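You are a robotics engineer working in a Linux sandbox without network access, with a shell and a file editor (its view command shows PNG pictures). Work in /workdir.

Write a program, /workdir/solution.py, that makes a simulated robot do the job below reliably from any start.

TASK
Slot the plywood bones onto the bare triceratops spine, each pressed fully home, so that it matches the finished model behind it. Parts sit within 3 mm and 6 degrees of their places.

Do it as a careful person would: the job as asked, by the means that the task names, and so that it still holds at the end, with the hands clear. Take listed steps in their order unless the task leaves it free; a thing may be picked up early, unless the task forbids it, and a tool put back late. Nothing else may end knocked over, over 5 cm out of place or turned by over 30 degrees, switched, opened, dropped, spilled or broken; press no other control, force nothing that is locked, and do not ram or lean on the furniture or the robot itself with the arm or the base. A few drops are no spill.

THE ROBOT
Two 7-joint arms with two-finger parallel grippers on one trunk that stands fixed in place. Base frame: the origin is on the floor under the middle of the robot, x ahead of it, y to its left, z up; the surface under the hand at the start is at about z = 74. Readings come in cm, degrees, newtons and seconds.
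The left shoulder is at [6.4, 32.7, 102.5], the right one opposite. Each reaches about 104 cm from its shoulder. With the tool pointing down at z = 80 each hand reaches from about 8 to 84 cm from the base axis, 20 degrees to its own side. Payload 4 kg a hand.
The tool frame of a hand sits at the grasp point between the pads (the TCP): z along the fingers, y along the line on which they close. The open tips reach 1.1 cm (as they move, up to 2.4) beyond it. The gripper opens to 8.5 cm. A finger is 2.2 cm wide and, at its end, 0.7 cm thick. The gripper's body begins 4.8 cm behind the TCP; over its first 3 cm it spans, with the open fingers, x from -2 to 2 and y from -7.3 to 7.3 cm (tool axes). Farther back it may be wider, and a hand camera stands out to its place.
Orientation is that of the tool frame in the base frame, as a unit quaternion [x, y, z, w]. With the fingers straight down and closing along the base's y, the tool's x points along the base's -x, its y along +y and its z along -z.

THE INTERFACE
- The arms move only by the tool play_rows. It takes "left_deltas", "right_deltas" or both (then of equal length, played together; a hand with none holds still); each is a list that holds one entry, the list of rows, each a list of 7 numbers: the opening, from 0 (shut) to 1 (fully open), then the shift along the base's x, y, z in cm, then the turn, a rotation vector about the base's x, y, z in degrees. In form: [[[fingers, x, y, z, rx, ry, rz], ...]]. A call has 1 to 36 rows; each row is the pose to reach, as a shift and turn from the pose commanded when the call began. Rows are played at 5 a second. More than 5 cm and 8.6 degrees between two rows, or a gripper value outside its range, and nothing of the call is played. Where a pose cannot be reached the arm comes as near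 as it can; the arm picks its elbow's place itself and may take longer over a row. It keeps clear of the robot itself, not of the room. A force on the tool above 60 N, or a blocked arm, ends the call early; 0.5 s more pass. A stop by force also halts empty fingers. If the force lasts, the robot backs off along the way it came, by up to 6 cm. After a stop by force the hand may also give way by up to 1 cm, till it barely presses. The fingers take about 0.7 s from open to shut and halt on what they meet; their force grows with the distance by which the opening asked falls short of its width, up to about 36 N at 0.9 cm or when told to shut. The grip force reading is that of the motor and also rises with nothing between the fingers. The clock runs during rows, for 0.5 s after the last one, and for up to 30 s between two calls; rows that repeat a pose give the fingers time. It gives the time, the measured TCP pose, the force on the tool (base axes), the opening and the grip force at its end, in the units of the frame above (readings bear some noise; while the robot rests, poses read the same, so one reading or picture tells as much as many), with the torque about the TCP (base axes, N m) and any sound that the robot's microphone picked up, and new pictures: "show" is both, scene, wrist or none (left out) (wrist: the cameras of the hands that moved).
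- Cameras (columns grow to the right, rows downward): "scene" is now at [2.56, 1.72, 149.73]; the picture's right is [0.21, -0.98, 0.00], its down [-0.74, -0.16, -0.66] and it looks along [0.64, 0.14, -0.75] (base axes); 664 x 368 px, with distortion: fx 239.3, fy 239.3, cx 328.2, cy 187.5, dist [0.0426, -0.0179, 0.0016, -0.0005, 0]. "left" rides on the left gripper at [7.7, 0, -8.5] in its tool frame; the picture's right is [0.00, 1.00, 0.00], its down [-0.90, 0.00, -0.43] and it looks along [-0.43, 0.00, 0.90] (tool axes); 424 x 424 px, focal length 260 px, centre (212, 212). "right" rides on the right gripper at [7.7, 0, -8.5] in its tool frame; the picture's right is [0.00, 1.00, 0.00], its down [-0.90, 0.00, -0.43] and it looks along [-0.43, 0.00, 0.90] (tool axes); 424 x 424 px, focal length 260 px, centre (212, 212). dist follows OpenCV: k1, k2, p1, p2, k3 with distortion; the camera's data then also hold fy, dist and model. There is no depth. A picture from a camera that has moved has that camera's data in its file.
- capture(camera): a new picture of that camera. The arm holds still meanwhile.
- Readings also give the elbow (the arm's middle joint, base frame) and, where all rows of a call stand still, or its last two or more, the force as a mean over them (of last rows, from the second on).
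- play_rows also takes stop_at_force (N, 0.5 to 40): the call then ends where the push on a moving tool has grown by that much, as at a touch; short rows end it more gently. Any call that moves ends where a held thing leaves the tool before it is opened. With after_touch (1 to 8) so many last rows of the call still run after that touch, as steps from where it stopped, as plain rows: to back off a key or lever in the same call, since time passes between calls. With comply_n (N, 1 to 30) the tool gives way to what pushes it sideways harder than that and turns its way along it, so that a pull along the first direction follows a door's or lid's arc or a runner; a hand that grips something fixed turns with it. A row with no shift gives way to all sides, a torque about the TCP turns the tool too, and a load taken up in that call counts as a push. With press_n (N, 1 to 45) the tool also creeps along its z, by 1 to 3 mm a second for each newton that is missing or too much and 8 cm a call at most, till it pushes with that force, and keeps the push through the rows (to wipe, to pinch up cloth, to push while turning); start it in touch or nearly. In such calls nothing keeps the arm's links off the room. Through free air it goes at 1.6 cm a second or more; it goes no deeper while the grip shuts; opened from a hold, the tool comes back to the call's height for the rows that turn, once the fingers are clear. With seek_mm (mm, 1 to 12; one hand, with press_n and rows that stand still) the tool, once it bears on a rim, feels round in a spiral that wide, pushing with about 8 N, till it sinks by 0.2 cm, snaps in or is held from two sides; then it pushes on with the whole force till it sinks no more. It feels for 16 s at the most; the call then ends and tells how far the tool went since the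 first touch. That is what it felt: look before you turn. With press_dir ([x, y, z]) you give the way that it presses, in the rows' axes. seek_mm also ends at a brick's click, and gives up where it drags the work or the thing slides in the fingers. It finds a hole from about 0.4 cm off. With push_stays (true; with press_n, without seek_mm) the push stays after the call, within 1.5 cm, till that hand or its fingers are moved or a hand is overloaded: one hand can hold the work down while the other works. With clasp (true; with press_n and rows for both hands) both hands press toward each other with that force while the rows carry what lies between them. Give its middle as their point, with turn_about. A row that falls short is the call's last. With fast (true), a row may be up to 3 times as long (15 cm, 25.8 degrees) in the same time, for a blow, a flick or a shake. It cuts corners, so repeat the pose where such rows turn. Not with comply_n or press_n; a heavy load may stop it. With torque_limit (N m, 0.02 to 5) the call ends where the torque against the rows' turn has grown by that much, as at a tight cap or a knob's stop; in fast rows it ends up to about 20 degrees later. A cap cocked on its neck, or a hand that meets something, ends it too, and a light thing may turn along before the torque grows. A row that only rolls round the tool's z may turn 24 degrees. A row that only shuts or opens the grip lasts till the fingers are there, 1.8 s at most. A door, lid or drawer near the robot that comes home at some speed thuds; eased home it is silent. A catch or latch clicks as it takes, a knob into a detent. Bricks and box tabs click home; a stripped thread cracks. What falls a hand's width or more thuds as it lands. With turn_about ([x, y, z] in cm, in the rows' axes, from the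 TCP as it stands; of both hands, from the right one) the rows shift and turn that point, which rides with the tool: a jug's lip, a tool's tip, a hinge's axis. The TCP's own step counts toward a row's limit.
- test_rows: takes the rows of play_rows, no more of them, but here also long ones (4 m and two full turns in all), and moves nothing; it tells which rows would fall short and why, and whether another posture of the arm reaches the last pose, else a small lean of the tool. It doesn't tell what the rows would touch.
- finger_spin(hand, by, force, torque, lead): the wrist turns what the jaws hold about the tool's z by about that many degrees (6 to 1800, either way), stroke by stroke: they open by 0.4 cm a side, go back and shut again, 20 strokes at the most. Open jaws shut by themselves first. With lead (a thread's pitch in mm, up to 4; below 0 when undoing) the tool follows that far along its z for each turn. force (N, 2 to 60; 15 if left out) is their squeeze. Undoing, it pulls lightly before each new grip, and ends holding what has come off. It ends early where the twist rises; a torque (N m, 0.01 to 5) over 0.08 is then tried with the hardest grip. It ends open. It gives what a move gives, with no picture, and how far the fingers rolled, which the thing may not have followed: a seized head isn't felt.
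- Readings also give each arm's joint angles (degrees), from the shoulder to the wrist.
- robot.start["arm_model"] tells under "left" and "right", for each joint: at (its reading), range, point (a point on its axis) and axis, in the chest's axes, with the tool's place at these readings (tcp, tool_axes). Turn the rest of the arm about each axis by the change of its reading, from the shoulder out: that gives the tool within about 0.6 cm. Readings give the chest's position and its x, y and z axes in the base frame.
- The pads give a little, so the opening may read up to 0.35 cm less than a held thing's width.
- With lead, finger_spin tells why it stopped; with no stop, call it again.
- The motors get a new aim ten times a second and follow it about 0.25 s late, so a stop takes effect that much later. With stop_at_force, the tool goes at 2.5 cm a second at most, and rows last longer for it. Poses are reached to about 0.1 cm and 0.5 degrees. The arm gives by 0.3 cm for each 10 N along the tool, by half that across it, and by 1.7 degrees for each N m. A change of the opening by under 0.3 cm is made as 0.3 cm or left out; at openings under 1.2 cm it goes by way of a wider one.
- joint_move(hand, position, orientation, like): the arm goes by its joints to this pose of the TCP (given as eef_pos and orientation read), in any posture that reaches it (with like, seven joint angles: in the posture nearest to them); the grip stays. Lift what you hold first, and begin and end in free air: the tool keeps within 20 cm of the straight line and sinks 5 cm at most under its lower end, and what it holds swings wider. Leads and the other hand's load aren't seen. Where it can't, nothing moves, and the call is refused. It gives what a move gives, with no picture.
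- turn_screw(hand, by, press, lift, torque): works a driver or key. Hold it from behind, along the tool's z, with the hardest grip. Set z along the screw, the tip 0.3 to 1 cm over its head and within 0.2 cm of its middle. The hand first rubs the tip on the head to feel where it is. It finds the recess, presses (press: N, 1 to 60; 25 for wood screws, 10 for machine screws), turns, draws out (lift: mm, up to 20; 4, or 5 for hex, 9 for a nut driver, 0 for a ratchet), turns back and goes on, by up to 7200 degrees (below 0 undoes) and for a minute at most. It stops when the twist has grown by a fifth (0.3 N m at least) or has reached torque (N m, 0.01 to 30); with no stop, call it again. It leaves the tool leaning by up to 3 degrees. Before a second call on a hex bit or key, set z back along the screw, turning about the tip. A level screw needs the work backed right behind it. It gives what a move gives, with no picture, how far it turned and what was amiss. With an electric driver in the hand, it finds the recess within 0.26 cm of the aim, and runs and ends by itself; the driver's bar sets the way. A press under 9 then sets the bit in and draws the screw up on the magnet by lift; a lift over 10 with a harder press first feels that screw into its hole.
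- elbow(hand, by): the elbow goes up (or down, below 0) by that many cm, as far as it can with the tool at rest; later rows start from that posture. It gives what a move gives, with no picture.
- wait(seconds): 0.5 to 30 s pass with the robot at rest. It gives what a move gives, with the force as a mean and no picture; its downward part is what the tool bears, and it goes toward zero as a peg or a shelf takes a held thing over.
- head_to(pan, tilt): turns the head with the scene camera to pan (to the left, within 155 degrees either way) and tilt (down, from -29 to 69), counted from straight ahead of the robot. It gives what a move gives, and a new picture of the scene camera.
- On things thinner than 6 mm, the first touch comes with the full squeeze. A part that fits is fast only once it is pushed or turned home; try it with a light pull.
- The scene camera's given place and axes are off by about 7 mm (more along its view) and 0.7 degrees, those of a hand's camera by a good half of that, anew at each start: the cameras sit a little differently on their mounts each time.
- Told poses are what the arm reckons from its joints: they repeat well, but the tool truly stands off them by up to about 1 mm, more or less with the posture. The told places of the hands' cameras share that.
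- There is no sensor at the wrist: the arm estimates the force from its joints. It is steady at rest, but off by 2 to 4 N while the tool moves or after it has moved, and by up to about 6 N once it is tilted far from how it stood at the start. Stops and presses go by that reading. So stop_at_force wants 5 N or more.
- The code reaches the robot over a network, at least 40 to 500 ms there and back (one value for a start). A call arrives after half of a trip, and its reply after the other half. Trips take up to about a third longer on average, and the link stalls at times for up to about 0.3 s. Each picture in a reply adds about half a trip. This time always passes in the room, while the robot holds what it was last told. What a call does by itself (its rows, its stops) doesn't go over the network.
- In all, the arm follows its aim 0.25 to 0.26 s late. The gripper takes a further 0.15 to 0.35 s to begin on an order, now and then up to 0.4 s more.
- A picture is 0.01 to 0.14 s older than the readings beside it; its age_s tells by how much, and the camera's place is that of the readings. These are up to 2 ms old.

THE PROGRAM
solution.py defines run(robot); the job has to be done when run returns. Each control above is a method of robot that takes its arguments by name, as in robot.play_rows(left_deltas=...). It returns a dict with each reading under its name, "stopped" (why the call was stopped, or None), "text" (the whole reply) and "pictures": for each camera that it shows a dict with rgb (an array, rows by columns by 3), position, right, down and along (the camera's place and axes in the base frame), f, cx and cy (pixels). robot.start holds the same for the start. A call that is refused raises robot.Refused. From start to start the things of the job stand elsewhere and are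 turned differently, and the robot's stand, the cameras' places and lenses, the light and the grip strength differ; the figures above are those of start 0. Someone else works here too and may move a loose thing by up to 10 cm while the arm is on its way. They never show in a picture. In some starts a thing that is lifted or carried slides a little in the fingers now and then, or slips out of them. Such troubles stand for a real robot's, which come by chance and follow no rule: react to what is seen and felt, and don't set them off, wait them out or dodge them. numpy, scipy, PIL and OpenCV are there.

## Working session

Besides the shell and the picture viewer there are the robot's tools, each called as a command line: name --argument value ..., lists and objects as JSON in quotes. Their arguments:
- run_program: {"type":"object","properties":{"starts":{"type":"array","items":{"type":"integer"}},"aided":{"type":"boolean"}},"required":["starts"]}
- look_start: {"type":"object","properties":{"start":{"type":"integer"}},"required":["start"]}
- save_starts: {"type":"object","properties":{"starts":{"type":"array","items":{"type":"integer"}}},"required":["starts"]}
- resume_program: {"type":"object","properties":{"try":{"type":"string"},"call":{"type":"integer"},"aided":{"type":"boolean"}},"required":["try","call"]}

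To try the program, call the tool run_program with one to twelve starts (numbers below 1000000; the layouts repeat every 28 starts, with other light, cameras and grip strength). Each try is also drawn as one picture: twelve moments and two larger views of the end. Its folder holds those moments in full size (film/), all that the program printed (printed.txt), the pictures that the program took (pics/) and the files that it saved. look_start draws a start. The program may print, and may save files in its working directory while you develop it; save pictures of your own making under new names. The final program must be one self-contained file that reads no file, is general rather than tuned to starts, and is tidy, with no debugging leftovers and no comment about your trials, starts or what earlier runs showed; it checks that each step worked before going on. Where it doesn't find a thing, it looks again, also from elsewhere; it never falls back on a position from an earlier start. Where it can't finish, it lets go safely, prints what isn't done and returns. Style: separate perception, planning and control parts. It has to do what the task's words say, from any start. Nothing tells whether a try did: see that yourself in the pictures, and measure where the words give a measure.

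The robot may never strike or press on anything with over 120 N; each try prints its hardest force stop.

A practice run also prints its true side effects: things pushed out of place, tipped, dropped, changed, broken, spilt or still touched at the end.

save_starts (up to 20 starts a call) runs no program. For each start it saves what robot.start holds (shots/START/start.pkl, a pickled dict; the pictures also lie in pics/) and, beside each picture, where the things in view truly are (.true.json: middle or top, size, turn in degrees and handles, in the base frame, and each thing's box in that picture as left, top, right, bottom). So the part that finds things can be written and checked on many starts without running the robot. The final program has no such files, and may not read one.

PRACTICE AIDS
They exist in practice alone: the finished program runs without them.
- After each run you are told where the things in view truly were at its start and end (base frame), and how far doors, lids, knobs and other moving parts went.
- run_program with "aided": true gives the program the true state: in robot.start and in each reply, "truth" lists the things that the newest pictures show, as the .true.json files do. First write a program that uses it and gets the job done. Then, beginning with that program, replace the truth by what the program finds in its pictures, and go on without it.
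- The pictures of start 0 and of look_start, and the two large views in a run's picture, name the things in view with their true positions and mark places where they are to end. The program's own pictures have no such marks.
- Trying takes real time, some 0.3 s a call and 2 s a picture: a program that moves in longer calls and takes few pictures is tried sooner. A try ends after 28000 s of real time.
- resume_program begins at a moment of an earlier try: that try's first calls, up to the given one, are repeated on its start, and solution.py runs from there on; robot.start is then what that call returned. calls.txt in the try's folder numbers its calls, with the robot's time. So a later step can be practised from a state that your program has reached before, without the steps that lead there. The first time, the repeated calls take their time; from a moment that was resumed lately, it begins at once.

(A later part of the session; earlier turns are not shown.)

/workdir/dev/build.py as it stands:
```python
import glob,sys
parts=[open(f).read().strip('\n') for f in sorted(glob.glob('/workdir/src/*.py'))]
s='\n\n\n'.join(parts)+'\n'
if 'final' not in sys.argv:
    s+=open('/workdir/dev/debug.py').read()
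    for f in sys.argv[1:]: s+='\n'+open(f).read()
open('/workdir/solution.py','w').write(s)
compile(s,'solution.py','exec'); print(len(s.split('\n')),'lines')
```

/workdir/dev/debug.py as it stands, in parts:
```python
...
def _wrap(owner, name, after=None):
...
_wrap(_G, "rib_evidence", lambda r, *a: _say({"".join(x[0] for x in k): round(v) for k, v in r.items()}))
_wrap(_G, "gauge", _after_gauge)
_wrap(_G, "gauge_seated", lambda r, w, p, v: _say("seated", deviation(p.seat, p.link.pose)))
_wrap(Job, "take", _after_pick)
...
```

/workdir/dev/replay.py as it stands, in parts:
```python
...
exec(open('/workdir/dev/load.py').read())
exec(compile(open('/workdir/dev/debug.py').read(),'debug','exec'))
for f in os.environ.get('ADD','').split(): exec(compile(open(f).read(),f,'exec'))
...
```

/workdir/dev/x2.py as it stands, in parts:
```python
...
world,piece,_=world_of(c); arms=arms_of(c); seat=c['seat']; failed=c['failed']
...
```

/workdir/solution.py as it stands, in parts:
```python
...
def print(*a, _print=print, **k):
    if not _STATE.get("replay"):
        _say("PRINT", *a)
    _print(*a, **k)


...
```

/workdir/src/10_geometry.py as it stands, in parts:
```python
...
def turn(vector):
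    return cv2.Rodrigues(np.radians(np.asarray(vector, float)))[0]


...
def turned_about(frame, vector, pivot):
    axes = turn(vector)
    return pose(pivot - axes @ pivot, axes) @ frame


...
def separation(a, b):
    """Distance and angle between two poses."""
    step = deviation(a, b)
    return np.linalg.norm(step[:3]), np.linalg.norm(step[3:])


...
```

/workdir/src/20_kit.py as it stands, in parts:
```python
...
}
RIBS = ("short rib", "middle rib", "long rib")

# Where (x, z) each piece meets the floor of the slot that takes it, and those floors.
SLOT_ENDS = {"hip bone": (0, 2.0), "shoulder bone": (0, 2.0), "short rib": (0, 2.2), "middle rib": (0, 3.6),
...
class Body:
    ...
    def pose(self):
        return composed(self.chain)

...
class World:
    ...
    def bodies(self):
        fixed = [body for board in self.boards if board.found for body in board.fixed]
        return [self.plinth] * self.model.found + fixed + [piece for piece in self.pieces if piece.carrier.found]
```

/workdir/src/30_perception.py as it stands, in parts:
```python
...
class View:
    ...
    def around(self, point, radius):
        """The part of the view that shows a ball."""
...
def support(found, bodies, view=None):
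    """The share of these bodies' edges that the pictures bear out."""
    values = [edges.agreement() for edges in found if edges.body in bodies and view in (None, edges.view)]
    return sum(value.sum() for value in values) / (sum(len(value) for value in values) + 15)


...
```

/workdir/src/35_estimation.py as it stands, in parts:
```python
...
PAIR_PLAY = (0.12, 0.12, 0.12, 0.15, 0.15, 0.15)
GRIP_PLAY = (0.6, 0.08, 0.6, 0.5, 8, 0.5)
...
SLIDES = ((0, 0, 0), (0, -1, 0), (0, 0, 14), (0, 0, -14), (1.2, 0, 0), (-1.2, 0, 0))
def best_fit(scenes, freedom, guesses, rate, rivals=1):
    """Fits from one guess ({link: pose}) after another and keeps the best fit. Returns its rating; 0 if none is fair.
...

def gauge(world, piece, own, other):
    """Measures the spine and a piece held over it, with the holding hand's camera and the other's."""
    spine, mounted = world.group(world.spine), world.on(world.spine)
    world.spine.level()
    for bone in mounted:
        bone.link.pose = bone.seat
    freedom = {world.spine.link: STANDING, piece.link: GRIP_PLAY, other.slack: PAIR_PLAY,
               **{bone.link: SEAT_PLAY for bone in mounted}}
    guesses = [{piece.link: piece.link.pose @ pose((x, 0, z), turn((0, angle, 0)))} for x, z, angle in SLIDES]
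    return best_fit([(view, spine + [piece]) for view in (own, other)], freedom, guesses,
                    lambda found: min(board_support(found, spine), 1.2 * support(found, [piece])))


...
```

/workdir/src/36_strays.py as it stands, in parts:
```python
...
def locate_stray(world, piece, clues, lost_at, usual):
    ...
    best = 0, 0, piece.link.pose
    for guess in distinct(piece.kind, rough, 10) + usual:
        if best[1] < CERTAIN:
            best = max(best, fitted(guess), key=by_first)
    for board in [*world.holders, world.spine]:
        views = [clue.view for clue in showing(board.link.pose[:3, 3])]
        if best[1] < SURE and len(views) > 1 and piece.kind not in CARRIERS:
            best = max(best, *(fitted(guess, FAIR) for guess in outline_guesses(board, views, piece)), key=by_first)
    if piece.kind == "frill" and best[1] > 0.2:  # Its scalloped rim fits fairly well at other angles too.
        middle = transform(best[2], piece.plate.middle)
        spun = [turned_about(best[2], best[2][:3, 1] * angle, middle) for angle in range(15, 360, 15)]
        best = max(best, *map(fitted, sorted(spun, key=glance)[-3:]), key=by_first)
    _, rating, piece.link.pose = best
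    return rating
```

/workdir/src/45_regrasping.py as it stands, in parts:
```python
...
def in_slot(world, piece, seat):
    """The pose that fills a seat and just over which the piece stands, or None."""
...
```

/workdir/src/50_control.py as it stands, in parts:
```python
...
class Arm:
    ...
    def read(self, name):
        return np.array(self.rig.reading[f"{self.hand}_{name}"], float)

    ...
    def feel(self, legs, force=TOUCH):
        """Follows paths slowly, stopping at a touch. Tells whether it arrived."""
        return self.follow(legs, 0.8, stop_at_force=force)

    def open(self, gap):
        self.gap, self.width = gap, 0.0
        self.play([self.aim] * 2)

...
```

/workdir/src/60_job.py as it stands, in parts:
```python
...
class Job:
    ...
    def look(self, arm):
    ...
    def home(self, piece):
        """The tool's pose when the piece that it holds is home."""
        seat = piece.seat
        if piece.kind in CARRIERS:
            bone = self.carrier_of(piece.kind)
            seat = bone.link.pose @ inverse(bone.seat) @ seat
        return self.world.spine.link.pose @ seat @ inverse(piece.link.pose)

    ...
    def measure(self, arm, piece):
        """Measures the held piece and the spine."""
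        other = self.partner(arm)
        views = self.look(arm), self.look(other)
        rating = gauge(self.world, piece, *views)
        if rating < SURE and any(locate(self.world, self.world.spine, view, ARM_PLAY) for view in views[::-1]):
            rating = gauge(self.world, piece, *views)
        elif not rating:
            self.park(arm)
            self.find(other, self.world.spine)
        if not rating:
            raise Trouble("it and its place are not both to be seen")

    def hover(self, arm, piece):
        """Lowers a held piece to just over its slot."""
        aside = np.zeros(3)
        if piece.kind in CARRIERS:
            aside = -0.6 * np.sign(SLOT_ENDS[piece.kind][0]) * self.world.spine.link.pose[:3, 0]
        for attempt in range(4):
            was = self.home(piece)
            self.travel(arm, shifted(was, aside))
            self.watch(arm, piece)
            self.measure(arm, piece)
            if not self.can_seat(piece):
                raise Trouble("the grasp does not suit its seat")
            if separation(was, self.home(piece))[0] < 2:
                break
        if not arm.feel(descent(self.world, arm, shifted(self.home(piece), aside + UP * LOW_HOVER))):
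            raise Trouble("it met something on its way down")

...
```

```bash
cd /workdir; grep -n "def in_slot" -A14 src/*.py; python3 - <<'E'
p='src/35_estimation.py'; s=open(p).read()
s=s.replace('''def gauge(world, piece, own, other):''','''def slid_guesses(piece):
    return [{piece.link: piece.link.pose @ pose((x, 0, z), turn((0, angle, 0)))} for x, z, angle in SLIDES]


def gauge_spin(world, frill, own, other):
    """The frill's scalloped rim fits at several angles. Finds the one at which its slot fits too."""
    spins = [turned_about(np.eye(4), (0, angle, 0), frill.plate.middle) for angle in SCALLOP * np.array([0, 1, -1, 2, -2])]
    best_fit([(view.around(frill.middle, 8), world.bodies()) for view in (own, other)],
             {frill.link: GRIP_PLAY, other.slack: PAIR_PLAY}, [{frill.link: frill.link.pose @ spin} for spin in spins],
             lambda found: support(found, [frill]), len(spins))


def gauge(world, piece, own, other):''')
s=s.replace('''    guesses = [{piece.link: piece.link.pose @ pose((x, 0, z), turn((0, angle, 0)))} for x, z, angle in SLIDES]
    return best_fit([(view, spine + [piece]) for view in (own, other)], freedom, guesses,''','''    return best_fit([(view, spine + [piece]) for view in (own, other)], freedom, slid_guesses(piece),''')
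s=s.replace('''    guesses = [{piece.link: piece.link.pose @ pose((x, 0, z), turn((0, angle, 0)))} for x, z, angle in SLIDES]
    return best_fit([(view.around(piece.middle, 8), world.bodies()) for view in views], freedom, guesses,''','''    return best_fit([(view.around(piece.middle, 8), world.bodies()) for view in views], freedom, slid_guesses(piece),''')
open(p,'w').write(s)
p='src/20_kit.py'; s=open(p).read()
s=s.replace('''RIBS = ("short rib", "middle rib", "long rib")
''','''RIBS = ("short rib", "middle rib", "long rib")
SCALLOP = 30  # the degrees from one point of the frill's rim to the next
''')
open(p,'w').write(s)
p='src/60_job.py'; s=open(p).read()
s=s.replace('''        views = self.look(arm), self.look(other)
        rating = gauge(self.world, piece, *views)
''','''        views = self.look(arm), self.look(other)
        if piece.kind == "frill" and in_slot(self.world, piece, piece.seat) is None:
            gauge_spin(self.world, piece, *views)
        rating = gauge(self.world, piece, *views)
''')
s=s.replace('''            if separation(was, self.home(piece))[0] < 2:
                break
        if not arm.feel(descent''','''            if np.all(np.array(separation(was, self.home(piece))) < (2, 20)):
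                break
        if not arm.feel(descent''')
open(p,'w').write(s)
p='src/36_strays.py'; s=open(p).read()
s=s.replace('''  # Its scalloped rim fits fairly well at other angles too.''','')
open(p,'w').write(s)
p='dev/debug.py'; s=open(p).read()
s=s.replace('''_wrap(_G, "gauge", _after_gauge)''','''_wrap(_G, "gauge", _after_gauge)
_wrap(_G, "gauge_spin")''')
open(p,'w').write(s)
E
cat > dev/z4.py <<'E'
# the recorded try's own (wrong) stray pose is kept, so that the replay stays on its path
_ls=locate_stray
_rec=[c for c in _pickle.load(open('/workdir/runs/018_start121/cases.pkl','rb')) if c['what']=='stray']
def locate_stray(world,piece,clues,lost_at,usual):
    c=_rec.pop(0); piece.link.pose=c['pieces'][c['index']][2].copy(); return c['rating']
E
export OMP_NUM_THREADS=1 OPENBLAS_NUM_THREADS=1
(ADD="dev/d4.py dev/z4.py" timeout 560 python3 dev/replay.py 018_start121 100000 300 | grep -A8 "gauge_spin\|DIVERG\|CRASH" | cut -c1-200 > v/a.txt) &
(for s in 122 113; do ADD="dev/d4.py" timeout 280 python3 dev/replay.py 018_start$s | grep -A1 "gauge_spin\|DIVERG\|CRASH"| cut -c1-200; done > v/b.txt) ; wait; cat v/a.txt v/b.txt
```

```text
src/45_regrasping.py:356:def in_slot(world, piece, seat):
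src/45_regrasping.py-357-    """The pose that fills a seat and just over which the piece stands, or None."""
src/45_regrasping.py-358-    for end in equivalents(piece.kind, seat):
src/45_regrasping.py-359-        off = deviation(*(frame @ pose(slot_end(piece.kind)) for frame in (world.spine.link.pose @ end, piece.pose)))
src/45_regrasping.py-360-        if np.linalg.norm(off[:2]) < 0.3 and off[2] < 1 and np.linalg.norm(off[3:]) < 5:
src/45_regrasping.py-361-            return end
src/45_regrasping.py-362-    return None
src/45_regrasping.py-363-
src/45_regrasping.py-364-
src/45_regrasping.py-365-def free_place(world, arm, piece):
src/45_regrasping.py-366-    """A tool pose at which a held piece touches the table, well away from everything else."""
src/45_regrasping.py-367-    things = cKDTree(cloud([body for body in world.bodies() if body is not piece])[:, :2])
src/45_regrasping.py-368-    spots = lattice((30, -50, TABLE_HEIGHT), (70, 50, TABLE_HEIGHT), 4).reshape(-1, 3)
src/45_regrasping.py-369-    room = np.minimum(things.query(spots[:, :2])[0], world.inside_table(spots) - 3)
src/45_regrasping.py-370-    tools = [pose(spot + UP * load_points(world, arm)[:, 2].max(), tool_axes(arm.model.heading(spot))) for spot in spots]
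    > gauge_spin  frill  
      fit [0.43 0.65 0.31 0.44 0.33] slack [ 0.01 -0.01  0.   -0.01 -0.    0.01]
      = None cpu 3.8
    > gauge  frill  
      fit [0.65] slack [-0.06 -0.02 -0.06  0.07  0.05  0.  ]
      spine [62.21  1.1  73.99] -90.8 ERR [ 0.11 -0.1 ] 0.2
      grip [-1.46  0.01  0.46 -0.05 29.88  0.06] mounted [-0.1 -0.1  0. ] [-0.  -0.   0.1]
      piece off seat [-0.83 -0.03  8.66 -0.11 29.84  0.15]
DIVERGED at 293 play_rows play_rows {'right_deltas'} {'right_deltas', 'stop_at_force'}
done 9 CPU 134 calls 292 t 810.6
    > gauge_spin  frill  
      fit [0.62 0.42 0.45 0.36 0.31] slack [-0.   -0.02  0.01 -0.01 -0.    0.02]
--
    > gauge_spin  frill  
      fit [0.72 0.5  0.45 0.46 0.33] slack [-0.03 -0.02 -0.02  0.02 -0.08  0.03]
    > gauge_spin  frill  
      fit [0.71 0.42 0.42 0.4  0.37] slack [ 0.01 -0.03  0.    0.03 -0.02  0.05]
--
    > gauge_spin  frill  
      fit [0.62 0.44 0.38 0.39 0.35] slack [ 0.09 -0.06  0.01  0.03 -0.03  0.09]
```

```bash
cd /workdir; cat dev/d2.py; cp -r src src_ctx9; python3 dev/build.py dev/d2.py
```

```text
# practice only: lets pieces go on the way, to practise getting them back
DROP_CHANCE = 0.3
_play, _take = Arm.play, Job.take


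def _dropping_take(self, step):
    if "rng" not in _STATE:
        _STATE["rng"] = np.random.default_rng(int(self.rig.reading["t"] * 1000))
    rng = _STATE["rng"]
    _STATE["fuse"] = None
    _take(self, step)
    if rng.random() < DROP_CHANCE:
        _STATE["fuse"] = int(rng.choice([rng.integers(1, 9), rng.integers(1, 30)]))


def _dropping_play(self, poses, **options):
    if self.width and _STATE.get("fuse") is not None:
        if _STATE["fuse"] < len(poses[:30]) and not options:
            cut, _STATE["fuse"] = _STATE["fuse"], None
            poses = (poses + poses[-1:] * 3)[:cut + 3]
            rows = [np.r_[0.2 * (i >= cut), t[:3, 3] - self.aim[:3, 3], turn_vector(t[:3, :3] @ self.aim[:3, :3].T)].tolist() for i, t in enumerate(poses)]
            _say("DROP")
            self.rig.call("play_rows", **{self.hand + "_deltas": [rows + rows[-1:] * 2]})
            self.aim = self.link.pose = self.tool
            return _play(self, [self.aim] * 3)
        _STATE["fuse"] = max(_STATE["fuse"] - len(poses), 0)
    return _play(self, poses, **options)


Job.take, Arm.play = _dropping_take, _dropping_play
2966 lines
```

```bash
cd /workdir; sed 's/if rng.random() < DROP_CHANCE:/if rng.random() < (1 if step.kind == "frill" else 0.12):/' dev/d2.py > dev/d5.py; python3 dev/build.py dev/d5.py
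```

```text
2966 lines
```

run_program --starts '[121,120,124,125,126,127,128,129]' --aided true

```text
start 121: the program ran to its end; ended at 1126 s after 405 calls; force stops 0; side effects: none; picture: runs/019_start121/film.png
truly, at the start (base frame, cm): dinosaur spine middle [70.9, 2.1, 80.8], turned -94.0 degrees; middle rib middle [56.2, 35.5, 78.1], turned -169.0 degrees; long rib middle [60.4, 37.0, 78.9], turned -169.0 degrees; short rib middle [51.9, 34.7, 77.4], turned -169.0 degrees; brown hip bone middle [62.1, 27.7, 77.3], turned -169.0 degrees; green hind leg middle [71.3, -23.2, 79.6], turned -62.0 degrees; green hind leg middle [75.1, -30.3, 79.6], turned -62.0 degrees; yellow shoulder bone middle [57.8, 26.9, 77.3], turned -169.0 degrees; blue foreleg middle [66.9, -25.6, 79.3], turned -62.0 degrees; blue foreleg middle [70.7, -32.6, 79.3], turned -62.0 degrees; orange frill middle [53.6, 25.6, 77.7], turned -169.0 degrees; bone holder middle [57.1, 30.8, 74.9], turned -79.0 degrees
truly, at the end (base frame, cm): dinosaur spine middle [67.2, 2.2, 80.8], turned -94.0 degrees; middle rib middle [67.4, 5.7, 85.4], turned -93.0 degrees; long rib middle [67.3, 2.9, 84.6], turned -93.0 degrees; short rib middle [67.1, 0.1, 85.8], turned -94.0 degrees; brown hip bone middle [67.6, 8.5, 86.1], turned -94.0 degrees; green hind leg middle [71.2, 9.1, 81.8], turned -94.0 degrees; green hind leg middle [64.2, 9.6, 81.8], turned -94.0 degrees; yellow shoulder bone middle [66.9, -2.7, 85.6], turned -94.0 degrees; blue foreleg middle [70.4, -3.8, 81.4], turned -93.0 degrees; blue foreleg middle [63.4, -3.4, 81.4], turned -93.0 degrees; orange frill middle [66.7, -6.1, 86.1], turned 86.0 degrees
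hip bone: the piece slipped out of the left hand
hip bone: it lay where it could not be gripped
hip bone: it lay where it could not be gripped
hip bone: it lay where it could not be gripped
frill: the piece slipped out of the left hand
done 10 CPU 246 calls 405 t 1125.7

start 120: the program ran to its end; ended at 634 s after 266 calls; force stops 0; side effects: none; picture: runs/019_start120/film.png
truly, at the start (base frame, cm): dinosaur spine middle [55.7, -0.7, 80.8], turned -159.0 degrees; middle rib middle [61.0, 33.8, 78.1], turned 170.0 degrees; long rib middle [65.5, 33.8, 78.9], turned 170.0 degrees; short rib middle [56.7, 34.5, 77.4], turned 170.0 degrees; brown hip bone middle [63.9, 24.4, 77.3], turned 170.0 degrees; green hind leg middle [70.4, -19.0, 79.6], turned -86.0 degrees; green hind leg middle [71.0, -26.9, 79.6], turned -86.0 degrees; yellow shoulder bone middle [59.6, 25.1, 77.3], turned 170.0 degrees; blue foreleg middle [65.4, -19.3, 79.3], turned -86.0 degrees; blue foreleg middle [66.0, -27.3, 79.3], turned -86.0 degrees; orange frill middle [55.2, 25.4, 77.7], turned 170.0 degrees; leg holder middle [68.2, -23.1, 74.9], turned -86.0 degrees; bone holder middle [60.2, 29.1, 74.9], turned -100.0 degrees
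truly, at the end (base frame, cm): dinosaur spine middle [55.7, -0.7, 80.8], turned -159.0 degrees; middle rib middle [59.1, 0.6, 85.4], turned 21.0 degrees; long rib middle [56.4, -0.4, 84.6], turned -159.0 degrees; short rib middle [53.8, -1.4, 85.8], turned 21.0 degrees; brown hip bone middle [61.7, 1.6, 86.1], turned -159.0 degrees; green hind leg middle [61.2, 5.2, 81.8], turned -159.0 degrees; green hind leg middle [63.7, -1.4, 81.8], turned -159.0 degrees; yellow shoulder bone middle [51.2, -2.4, 85.6], turned -159.0 degrees; blue foreleg middle [49.1, 0.5, 81.4], turned -159.0 degrees; blue foreleg middle [51.6, -6.0, 81.4], turned -159.0 degrees; orange frill middle [48.0, -3.6, 86.1], turned -159.0 degrees
done 10 CPU 106 calls 266 t 634.3

start 124: the program ran to its end; ended at 746 s after 277 calls; force stops 0; side effects: none; picture: runs/019_start124/film.png
truly, at the start (base frame, cm): dinosaur spine middle [51.2, 2.2, 80.8], turned -135.0 degrees; middle rib middle [45.9, 42.2, 78.1], turned -158.0 degrees; long rib middle [49.7, 44.5, 78.9], turned -158.0 degrees; short rib middle [41.8, 40.6, 77.4], turned -158.0 degrees; brown hip bone middle [53.2, 35.7, 77.3], turned -158.0 degrees; green hind leg middle [63.9, -25.4, 79.6], turned -78.0 degrees; green hind leg middle [65.6, -33.2, 79.6], turned -78.0 degrees; yellow shoulder bone middle [49.2, 34.1, 77.3], turned -158.0 degrees; blue foreleg middle [59.0, -26.5, 79.3], turned -78.0 degrees; blue foreleg middle [60.7, -34.3, 79.3], turned -78.0 degrees; orange frill middle [45.3, 32.0, 77.7], turned -158.0 degrees; bone holder middle [47.7, 37.8, 74.9], turned -68.0 degrees; leg holder middle [62.3, -29.8, 74.9], turned -78.0 degrees
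truly, at the end (base frame, cm): dinosaur spine middle [51.2, 2.2, 80.8], turned -135.0 degrees; middle rib middle [53.7, 4.7, 85.4], turned -135.0 degrees; long rib middle [51.7, 2.7, 84.6], turned -135.0 degrees; short rib middle [49.7, 0.7, 85.8], turned -135.0 degrees; brown hip bone middle [55.7, 6.7, 86.1], turned -135.0 degrees; green hind leg middle [58.8, 4.8, 81.8], turned -135.0 degrees; green hind leg middle [53.8, 9.7, 81.8], turned -135.0 degrees; yellow shoulder bone middle [47.7, -1.2, 85.6], turned -135.0 degrees; blue foreleg middle [49.5, -4.4, 81.4], turned -135.0 degrees; blue foreleg middle [44.6, 0.6, 81.4], turned -135.0 degrees; orange frill middle [45.3, -3.6, 86.1], turned -135.0 degrees; bone holder middle [47.7, 37.8, 74.9], turned -68.0 degrees
frill: the piece slipped out of the left hand
done 10 CPU 115 calls 277 t 745.6

start 125: the program ran to its end; ended at 907 s after 321 calls; force stops 0; side effects: none; picture: runs/019_start125/film.png
truly, at the start (base frame, cm): dinosaur spine middle [64.3, -0.3, 80.8], turned -103.0 degrees; middle rib middle [69.3, 34.1, 78.1], turned 175.0 degrees; long rib middle [73.8, 34.4, 78.9], turned 175.0 degrees; short rib middle [64.9, 34.4, 77.4], turned 175.0 degrees; brown hip bone middle [73.0, 24.9, 77.3], turned 175.0 degrees; green hind leg middle [55.8, -24.1, 79.6], turned -91.0 degrees; green hind leg middle [55.8, -32.1, 79.6], turned -91.0 degrees; yellow shoulder bone middle [68.6, 25.3, 77.3], turned 175.0 degrees; blue foreleg middle [50.8, -24.1, 79.3], turned -91.0 degrees; blue foreleg middle [50.8, -32.1, 79.3], turned -91.0 degrees; orange frill middle [64.2, 25.1, 77.7], turned 175.0 degrees; leg holder middle [53.3, -28.1, 74.9], turned -91.0 degrees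; bone holder middle [68.9, 29.3, 74.9], turned -95.0 degrees
truly, at the end (base frame, cm): dinosaur spine middle [64.3, -0.3, 80.8], turned -103.0 degrees; middle rib middle [65.1, 3.1, 85.4], turned 76.0 degrees; long rib middle [64.4, 0.4, 84.6], turned -103.0 degrees; short rib middle [63.8, -2.3, 85.8], turned 76.0 degrees; brown hip bone middle [65.8, 5.9, 86.1], turned -103.0 degrees; green hind leg middle [69.4, 5.9, 81.8], turned -104.0 degrees; green hind leg middle [62.6, 7.5, 81.8], turned -104.0 degrees; yellow shoulder bone middle [63.1, -5.0, 85.6], turned -103.0 degrees; blue foreleg middle [59.5, -5.1, 81.4], turned -103.0 degrees; blue foreleg middle [66.3, -6.8, 81.4], turned -103.0 degrees; orange frill middle [62.4, -8.3, 86.1], turned 76.0 degrees; leg holder middle [53.3, -28.1, 74.9], turned -90.0 degrees
long rib: the piece slipped out of the left hand
frill: the piece slipped out of the left hand
done 10 CPU 139 calls 321 t 906.5

start 126: the program ran to its end; ended at 990 s after 361 calls; force stops 0; side effects: none; picture: runs/019_start126/film.png
truly, at the start (base frame, cm): dinosaur spine middle [71.1, -2.4, 80.8], turned -66.0 degrees; middle rib middle [68.1, 35.8, 78.1], turned 165.0 degrees; long rib middle [72.5, 35.3, 78.9], turned 165.0 degrees; short rib middle [63.8, 36.9, 77.4], turned 165.0 degrees; brown hip bone middle [70.1, 26.1, 77.3], turned 165.0 degrees; green hind leg middle [60.2, -29.2, 79.6], turned -102.0 degrees; green hind leg middle [58.5, -37.0, 79.6], turned -102.0 degrees; yellow shoulder bone middle [65.8, 27.2, 77.3], turned 165.0 degrees; blue foreleg middle [55.3, -28.1, 79.3], turned -102.0 degrees; blue foreleg middle [53.6, -36.0, 79.3], turned -102.0 degrees; orange frill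 middle [61.4, 27.9, 77.7], turned 165.0 degrees; leg holder middle [56.9, -32.6, 74.9], turned -102.0 degrees; bone holder middle [66.8, 31.1, 74.9], turned -105.0 degrees
truly, at the end (base frame, cm): dinosaur spine middle [66.6, -2.9, 80.8], turned -86.0 degrees; middle rib middle [66.4, 0.7, 85.4], turned 94.0 degrees; long rib middle [66.6, -2.1, 84.6], turned 94.0 degrees; short rib middle [66.7, -4.9, 85.8], turned 94.0 degrees; brown hip bone middle [66.2, 3.5, 86.1], turned 94.0 degrees; green hind leg middle [69.7, 4.6, 81.8], turned -87.0 degrees; green hind leg middle [62.7, 4.1, 81.8], turned -86.0 degrees; yellow shoulder bone middle [66.9, -7.7, 85.6], turned 94.0 degrees; blue foreleg middle [63.5, -8.9, 81.4], turned -86.0 degrees; blue foreleg middle [70.5, -8.4, 81.4], turned -86.0 degrees; orange frill middle [67.2, -11.1, 86.1], turned -86.0 degrees; leg holder middle [56.8, -32.6, 74.9], turned -102.0 degrees
hind leg: the piece slipped out of the right hand
foreleg: the piece slipped out of the right hand
frill: the piece slipped out of the left hand
done 10 CPU 223 calls 361 t 990.2

start 127: the program ran to its end; ended at 847 s after 306 calls; force stops 0; side effects: none; picture: runs/019_start127/film.png
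truly, at the start (base frame, cm): dinosaur spine middle [61.6, -7.6, 80.8], turned -76.0 degrees; middle rib middle [59.0, 29.4, 78.1], turned -178.0 degrees; long rib middle [63.3, 30.3, 78.9], turned -178.0 degrees; short rib middle [54.6, 29.2, 77.4], turned -178.0 degrees; brown hip bone middle [63.7, 20.8, 77.3], turned -178.0 degrees; green hind leg middle [68.8, -32.7, 79.6], turned -91.0 degrees; green hind leg middle [68.7, -40.7, 79.6], turned -91.0 degrees; yellow shoulder bone middle [59.3, 20.6, 77.3], turned -178.0 degrees; blue foreleg middle [63.8, -32.7, 79.3], turned -91.0 degrees; blue foreleg middle [63.7, -40.7, 79.3], turned -91.0 degrees; orange frill middle [55.0, 19.9, 77.7], turned -178.0 degrees; bone holder middle [59.2, 24.6, 74.9], turned -88.0 degrees; leg holder middle [66.3, -36.7, 74.9], turned -91.0 degrees
truly, at the end (base frame, cm): dinosaur spine middle [61.6, -7.6, 80.8], turned -76.0 degrees; middle rib middle [60.7, -4.2, 85.4], turned -76.0 degrees; long rib middle [61.4, -6.9, 84.6], turned -75.0 degrees; short rib middle [62.1, -9.6, 85.8], turned -75.0 degrees; brown hip bone middle [60.0, -1.5, 86.1], turned -76.0 degrees; green hind leg middle [63.2, 0.2, 81.8], turned -76.0 degrees; green hind leg middle [56.4, -1.5, 81.8], turned -76.0 degrees; yellow shoulder bone middle [62.8, -12.3, 85.6], turned -75.0 degrees; blue foreleg middle [59.7, -14.1, 81.4], turned -75.0 degrees; blue foreleg middle [66.4, -12.4, 81.4], turned -75.0 degrees; orange frill middle [63.7, -15.6, 86.1], turned 104.0 degrees
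foreleg: the piece slipped out of the right hand
done 10 CPU 128 calls 306 t 846.8

start 128: the program ran to its end; ended at 1058 s after 394 calls; force stops 0; side effects: none; picture: runs/019_start128/film.png
truly, at the start (base frame, cm): dinosaur spine middle [59.7, -12.2, 80.8], turned 156.0 degrees; middle rib middle [70.0, 19.0, 78.1], turned 159.0 degrees; long rib middle [74.3, 18.1, 78.9], turned 159.0 degrees; short rib middle [65.9, 20.5, 77.4], turned 159.0 degrees; brown hip bone middle [71.0, 9.2, 77.3], turned 159.0 degrees; green hind leg middle [60.6, -33.4, 79.6], turned -72.0 degrees; green hind leg middle [63.0, -41.0, 79.6], turned -72.0 degrees; yellow shoulder bone middle [66.9, 10.7, 77.3], turned 159.0 degrees; blue foreleg middle [55.8, -34.9, 79.3], turned -72.0 degrees; blue foreleg middle [58.2, -42.5, 79.3], turned -72.0 degrees; orange frill middle [62.6, 11.8, 77.7], turned 159.0 degrees; bone holder middle [68.3, 14.5, 74.9], turned -111.0 degrees; leg holder middle [59.4, -37.9, 74.9], turned -72.0 degrees; finished model middle [91.1, -4.8, 90.6], turned -116.0 degrees
truly, at the end (base frame, cm): dinosaur spine middle [59.7, -12.2, 80.8], turned 156.0 degrees; middle rib middle [63.0, -13.7, 85.4], turned 156.0 degrees; long rib middle [60.4, -12.5, 84.6], turned -24.0 degrees; short rib middle [57.9, -11.3, 85.8], turned -24.0 degrees; brown hip bone middle [65.5, -14.8, 86.1], turned -24.0 degrees; green hind leg middle [64.9, -18.4, 81.8], turned 156.0 degrees; green hind leg middle [67.7, -12.0, 81.8], turned 156.0 degrees; yellow shoulder bone middle [55.3, -10.2, 85.6], turned 156.0 degrees; blue foreleg middle [53.0, -13.0, 81.4], turned 156.0 degrees; blue foreleg middle [55.9, -6.6, 81.4], turned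 156.0 degrees; orange frill middle [52.2, -8.8, 86.1], turned 156.0 degrees; leg holder middle [59.3, -37.9, 74.9], turned -72.0 degrees
hip bone: the piece slipped out of the right hand
hind leg: the piece slipped out of the right hand
foreleg: the piece slipped out of the right hand
foreleg: the grasp does not suit its seat
frill: the piece slipped out of the left hand
done 10 CPU 194 calls 394 t 1057.6

start 129: the program ran to its end; ended at 784 s after 282 calls; force stops 0; side effects: none; picture: runs/019_start129/film.png
truly, at the start (base frame, cm): dinosaur spine middle [51.6, -4.2, 80.8], turned -26.0 degrees; middle rib middle [54.2, 37.0, 78.1], turned -170.0 degrees; long rib middle [58.4, 38.5, 78.9], turned -170.0 degrees; short rib middle [49.8, 36.2, 77.4], turned -170.0 degrees; brown hip bone middle [60.1, 29.1, 77.3], turned -170.0 degrees; green hind leg middle [56.3, -32.3, 79.6], turned -120.0 degrees; green hind leg middle [52.2, -39.2, 79.6], turned -120.0 degrees; yellow shoulder bone middle [55.7, 28.4, 77.3], turned -170.0 degrees; blue foreleg middle [52.0, -29.8, 79.3], turned -120.0 degrees; blue foreleg middle [47.9, -36.7, 79.3], turned -120.0 degrees; orange frill middle [51.5, 27.1, 77.7], turned -170.0 degrees; bone holder middle [55.0, 32.3, 74.9], turned -80.0 degrees; leg holder middle [52.1, -34.5, 74.9], turned -120.0 degrees
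truly, at the end (base frame, cm): dinosaur spine middle [51.6, -4.2, 80.8], turned -26.0 degrees; middle rib middle [48.5, -2.7, 85.4], turned 154.0 degrees; long rib middle [51.0, -3.9, 84.6], turned -25.0 degrees; short rib middle [53.5, -5.1, 85.8], turned 155.0 degrees; brown hip bone middle [45.9, -1.5, 86.1], turned 154.0 degrees; green hind leg middle [43.6, -4.3, 81.8], turned -26.0 degrees; green hind leg middle [46.7, 2.0, 81.8], turned -26.0 degrees; yellow shoulder bone middle [56.0, -6.3, 85.6], turned -26.0 degrees; blue foreleg middle [55.4, -9.9, 81.4], turned -25.0 degrees; blue foreleg middle [58.4, -3.6, 81.4], turned -26.0 degrees; orange frill middle [59.1, -7.8, 86.1], turned -25.0 degrees; leg holder middle [52.0, -34.4, 74.9], turned -121.0 degrees; bone holder middle [55.0, 32.3, 74.9], turned -80.0 degrees
frill: the piece slipped out of the left hand
done 10 CPU 122 calls 282 t 783.8
```

```bash
cd /workdir; grep -c CRASH runs/019_start*/trace.txt; grep -h -A1 "> gauge_spin" runs/019_start*/trace.txt | grep fit | cut -c1-50; python3 dev/build.py final; awk 'length>124{print FILENAME": "FNR": "length}' solution.py; grep -n "open(\|print(\|truth\|pickle\|import \|start [0-9]\|TODO\|debug" solution.py | grep -v "\.open(\|def open"; python3 - <<'E'
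import ast,re,collections
src=open('/workdir/solution.py').read(); t=ast.parse(src)
names=collections.Counter(re.findall(r'[A-Za-z_][A-Za-z_0-9]*',src))
defs=[n.name for n in ast.walk(t) if isinstance(n,(ast.FunctionDef,ast.ClassDef))]
tops=[x.id for n in t.body if isinstance(n,ast.Assign) for tt in n.targets for x in ast.walk(tt) if isinstance(x,ast.Name)]
imps=[a.asname or a.name for n in t.body if isinstance(n,(ast.Import,ast.ImportFrom)) for a in n.names]
print('unused',[d for d in defs+tops+imps if names[d]<2])
E
grep -n "#" solution.py | grep -v "# ====\|# ----"; sed -n 1,30p solution.py
```

```text
runs/019_start120/trace.txt:0
runs/019_start121/trace.txt:0
runs/019_start124/trace.txt:0
runs/019_start125/trace.txt:0
runs/019_start126/trace.txt:0
runs/019_start127/trace.txt:0
runs/019_start128/trace.txt:0
runs/019_start129/trace.txt:0
      fit [0.7  0.49 0.39 0.43 0.36] slack [ 0.   
      fit [0.68 0.51 0.44 0.42 0.44] slack [-0.09 
      fit [0.68 0.54 0.45 0.53 0.48] slack [-0.1  
      fit [0.67 0.41 0.4  0.38 0.34] slack [ 0.03 
      fit [0.64 0.46 0.41 0.42 0.38] slack [ 0.04 
      fit [0.78 0.45 0.49 0.35 0.43] slack [-0.11 
      fit [0.69 0.42 0.44 0.43 0.42] slack [-0.1  
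      fit [0.77 0.47 0.44 0.35 0.34] slack [ 0.13 
      fit [0.73 0.46 0.4  0.44 0.33] slack [ 0.12 
      fit [0.64 0.45 0.42 0.4  0.32] slack [ 0.08 
      fit [0.7  0.54 0.5  0.48 0.39] slack [ 0.06 
      fit [0.67 0.38 0.45 0.33 0.45] slack [ 0.   
      fit [0.7  0.44 0.53 0.31 0.48] slack [-0.02 
      fit [0.67 0.44 0.39 0.42 0.4 ] slack [ 0.04 
      fit [0.61 0.49 0.47 0.47 0.42] slack [-0.02 
      fit [0.56 0.26 0.36 0.23 0.32] slack [-0.01 
      fit [0.59 0.4  0.42 0.39 0.4 ] slack [-0.   
2712 lines
5:import copy
6:import functools
7:import itertools
8:import operator
10:import cv2
11:import numpy as np
12:from scipy.ndimage import gaussian_filter, map_coordinates
13:from scipy.spatial import ConvexHull, cKDTree
14:from scipy.spatial.transform import Rotation
2668:                print(f"{name}: {trouble}")
2699:            print("Not done: no piece has been put on the spine.")
2707:                print(f"Not done: a {step.kind} is not on the spine.")
unused []
30:# Geometry
173:# The kit: shapes of its pieces, how they stand in their holders and how they join
218:SCALLOP = 30  # the degrees from one point of the frill's rim to the next
220:# Where (x, z) each piece meets the floor of the slot that takes it, and those floors.
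389:# The hand's shape
458:# Perception: draw the kit as it is believed to stand and compare that with pictures
465:# Each colour as (log red/green, log blue/green), counted from the colour of the table.
792:# How a piece may have slid between the pads: along its x and z, and about its normal.
941:# How each colour looks beside the table's, as (log red/green, log blue/green, log brightness):
942:# its middle, how far light and shade move it either way, and its scatter.
1162:# Planning: postures, paths, viewpoints and grasps
1173:# For each of an arm's limits, the share of the way there that is kept free for what later measurements change.
1586:# Planning for a piece that lies loose: picking it up and passing it from hand to hand
1959:# Control: moving an arm, gripping and pressing
2121:# The job
"""Slots the plywood bones of a triceratops kit onto its spine, as the finished model shows them.

Lengths are in cm, angles in degrees and forces in newtons. Poses are 4 x 4 matrices.
"""
import copy
import functools
import itertools
import operator

import cv2
import numpy as np
from scipy.ndimage import gaussian_filter, map_coordinates
from scipy.spatial import ConvexHull, cKDTree
from scipy.spatial.transform import Rotation

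HANDS = ("left", "right")
UP = np.array([0.0, 0.0, 1.0])
by_first = operator.itemgetter(0)


class Trouble(Exception):
    """Something did not work; it may on another attempt."""


class Stuck(Trouble):
    """Something did not work, and another attempt would not help for now."""


# ======================================================================================
# Geometry
```

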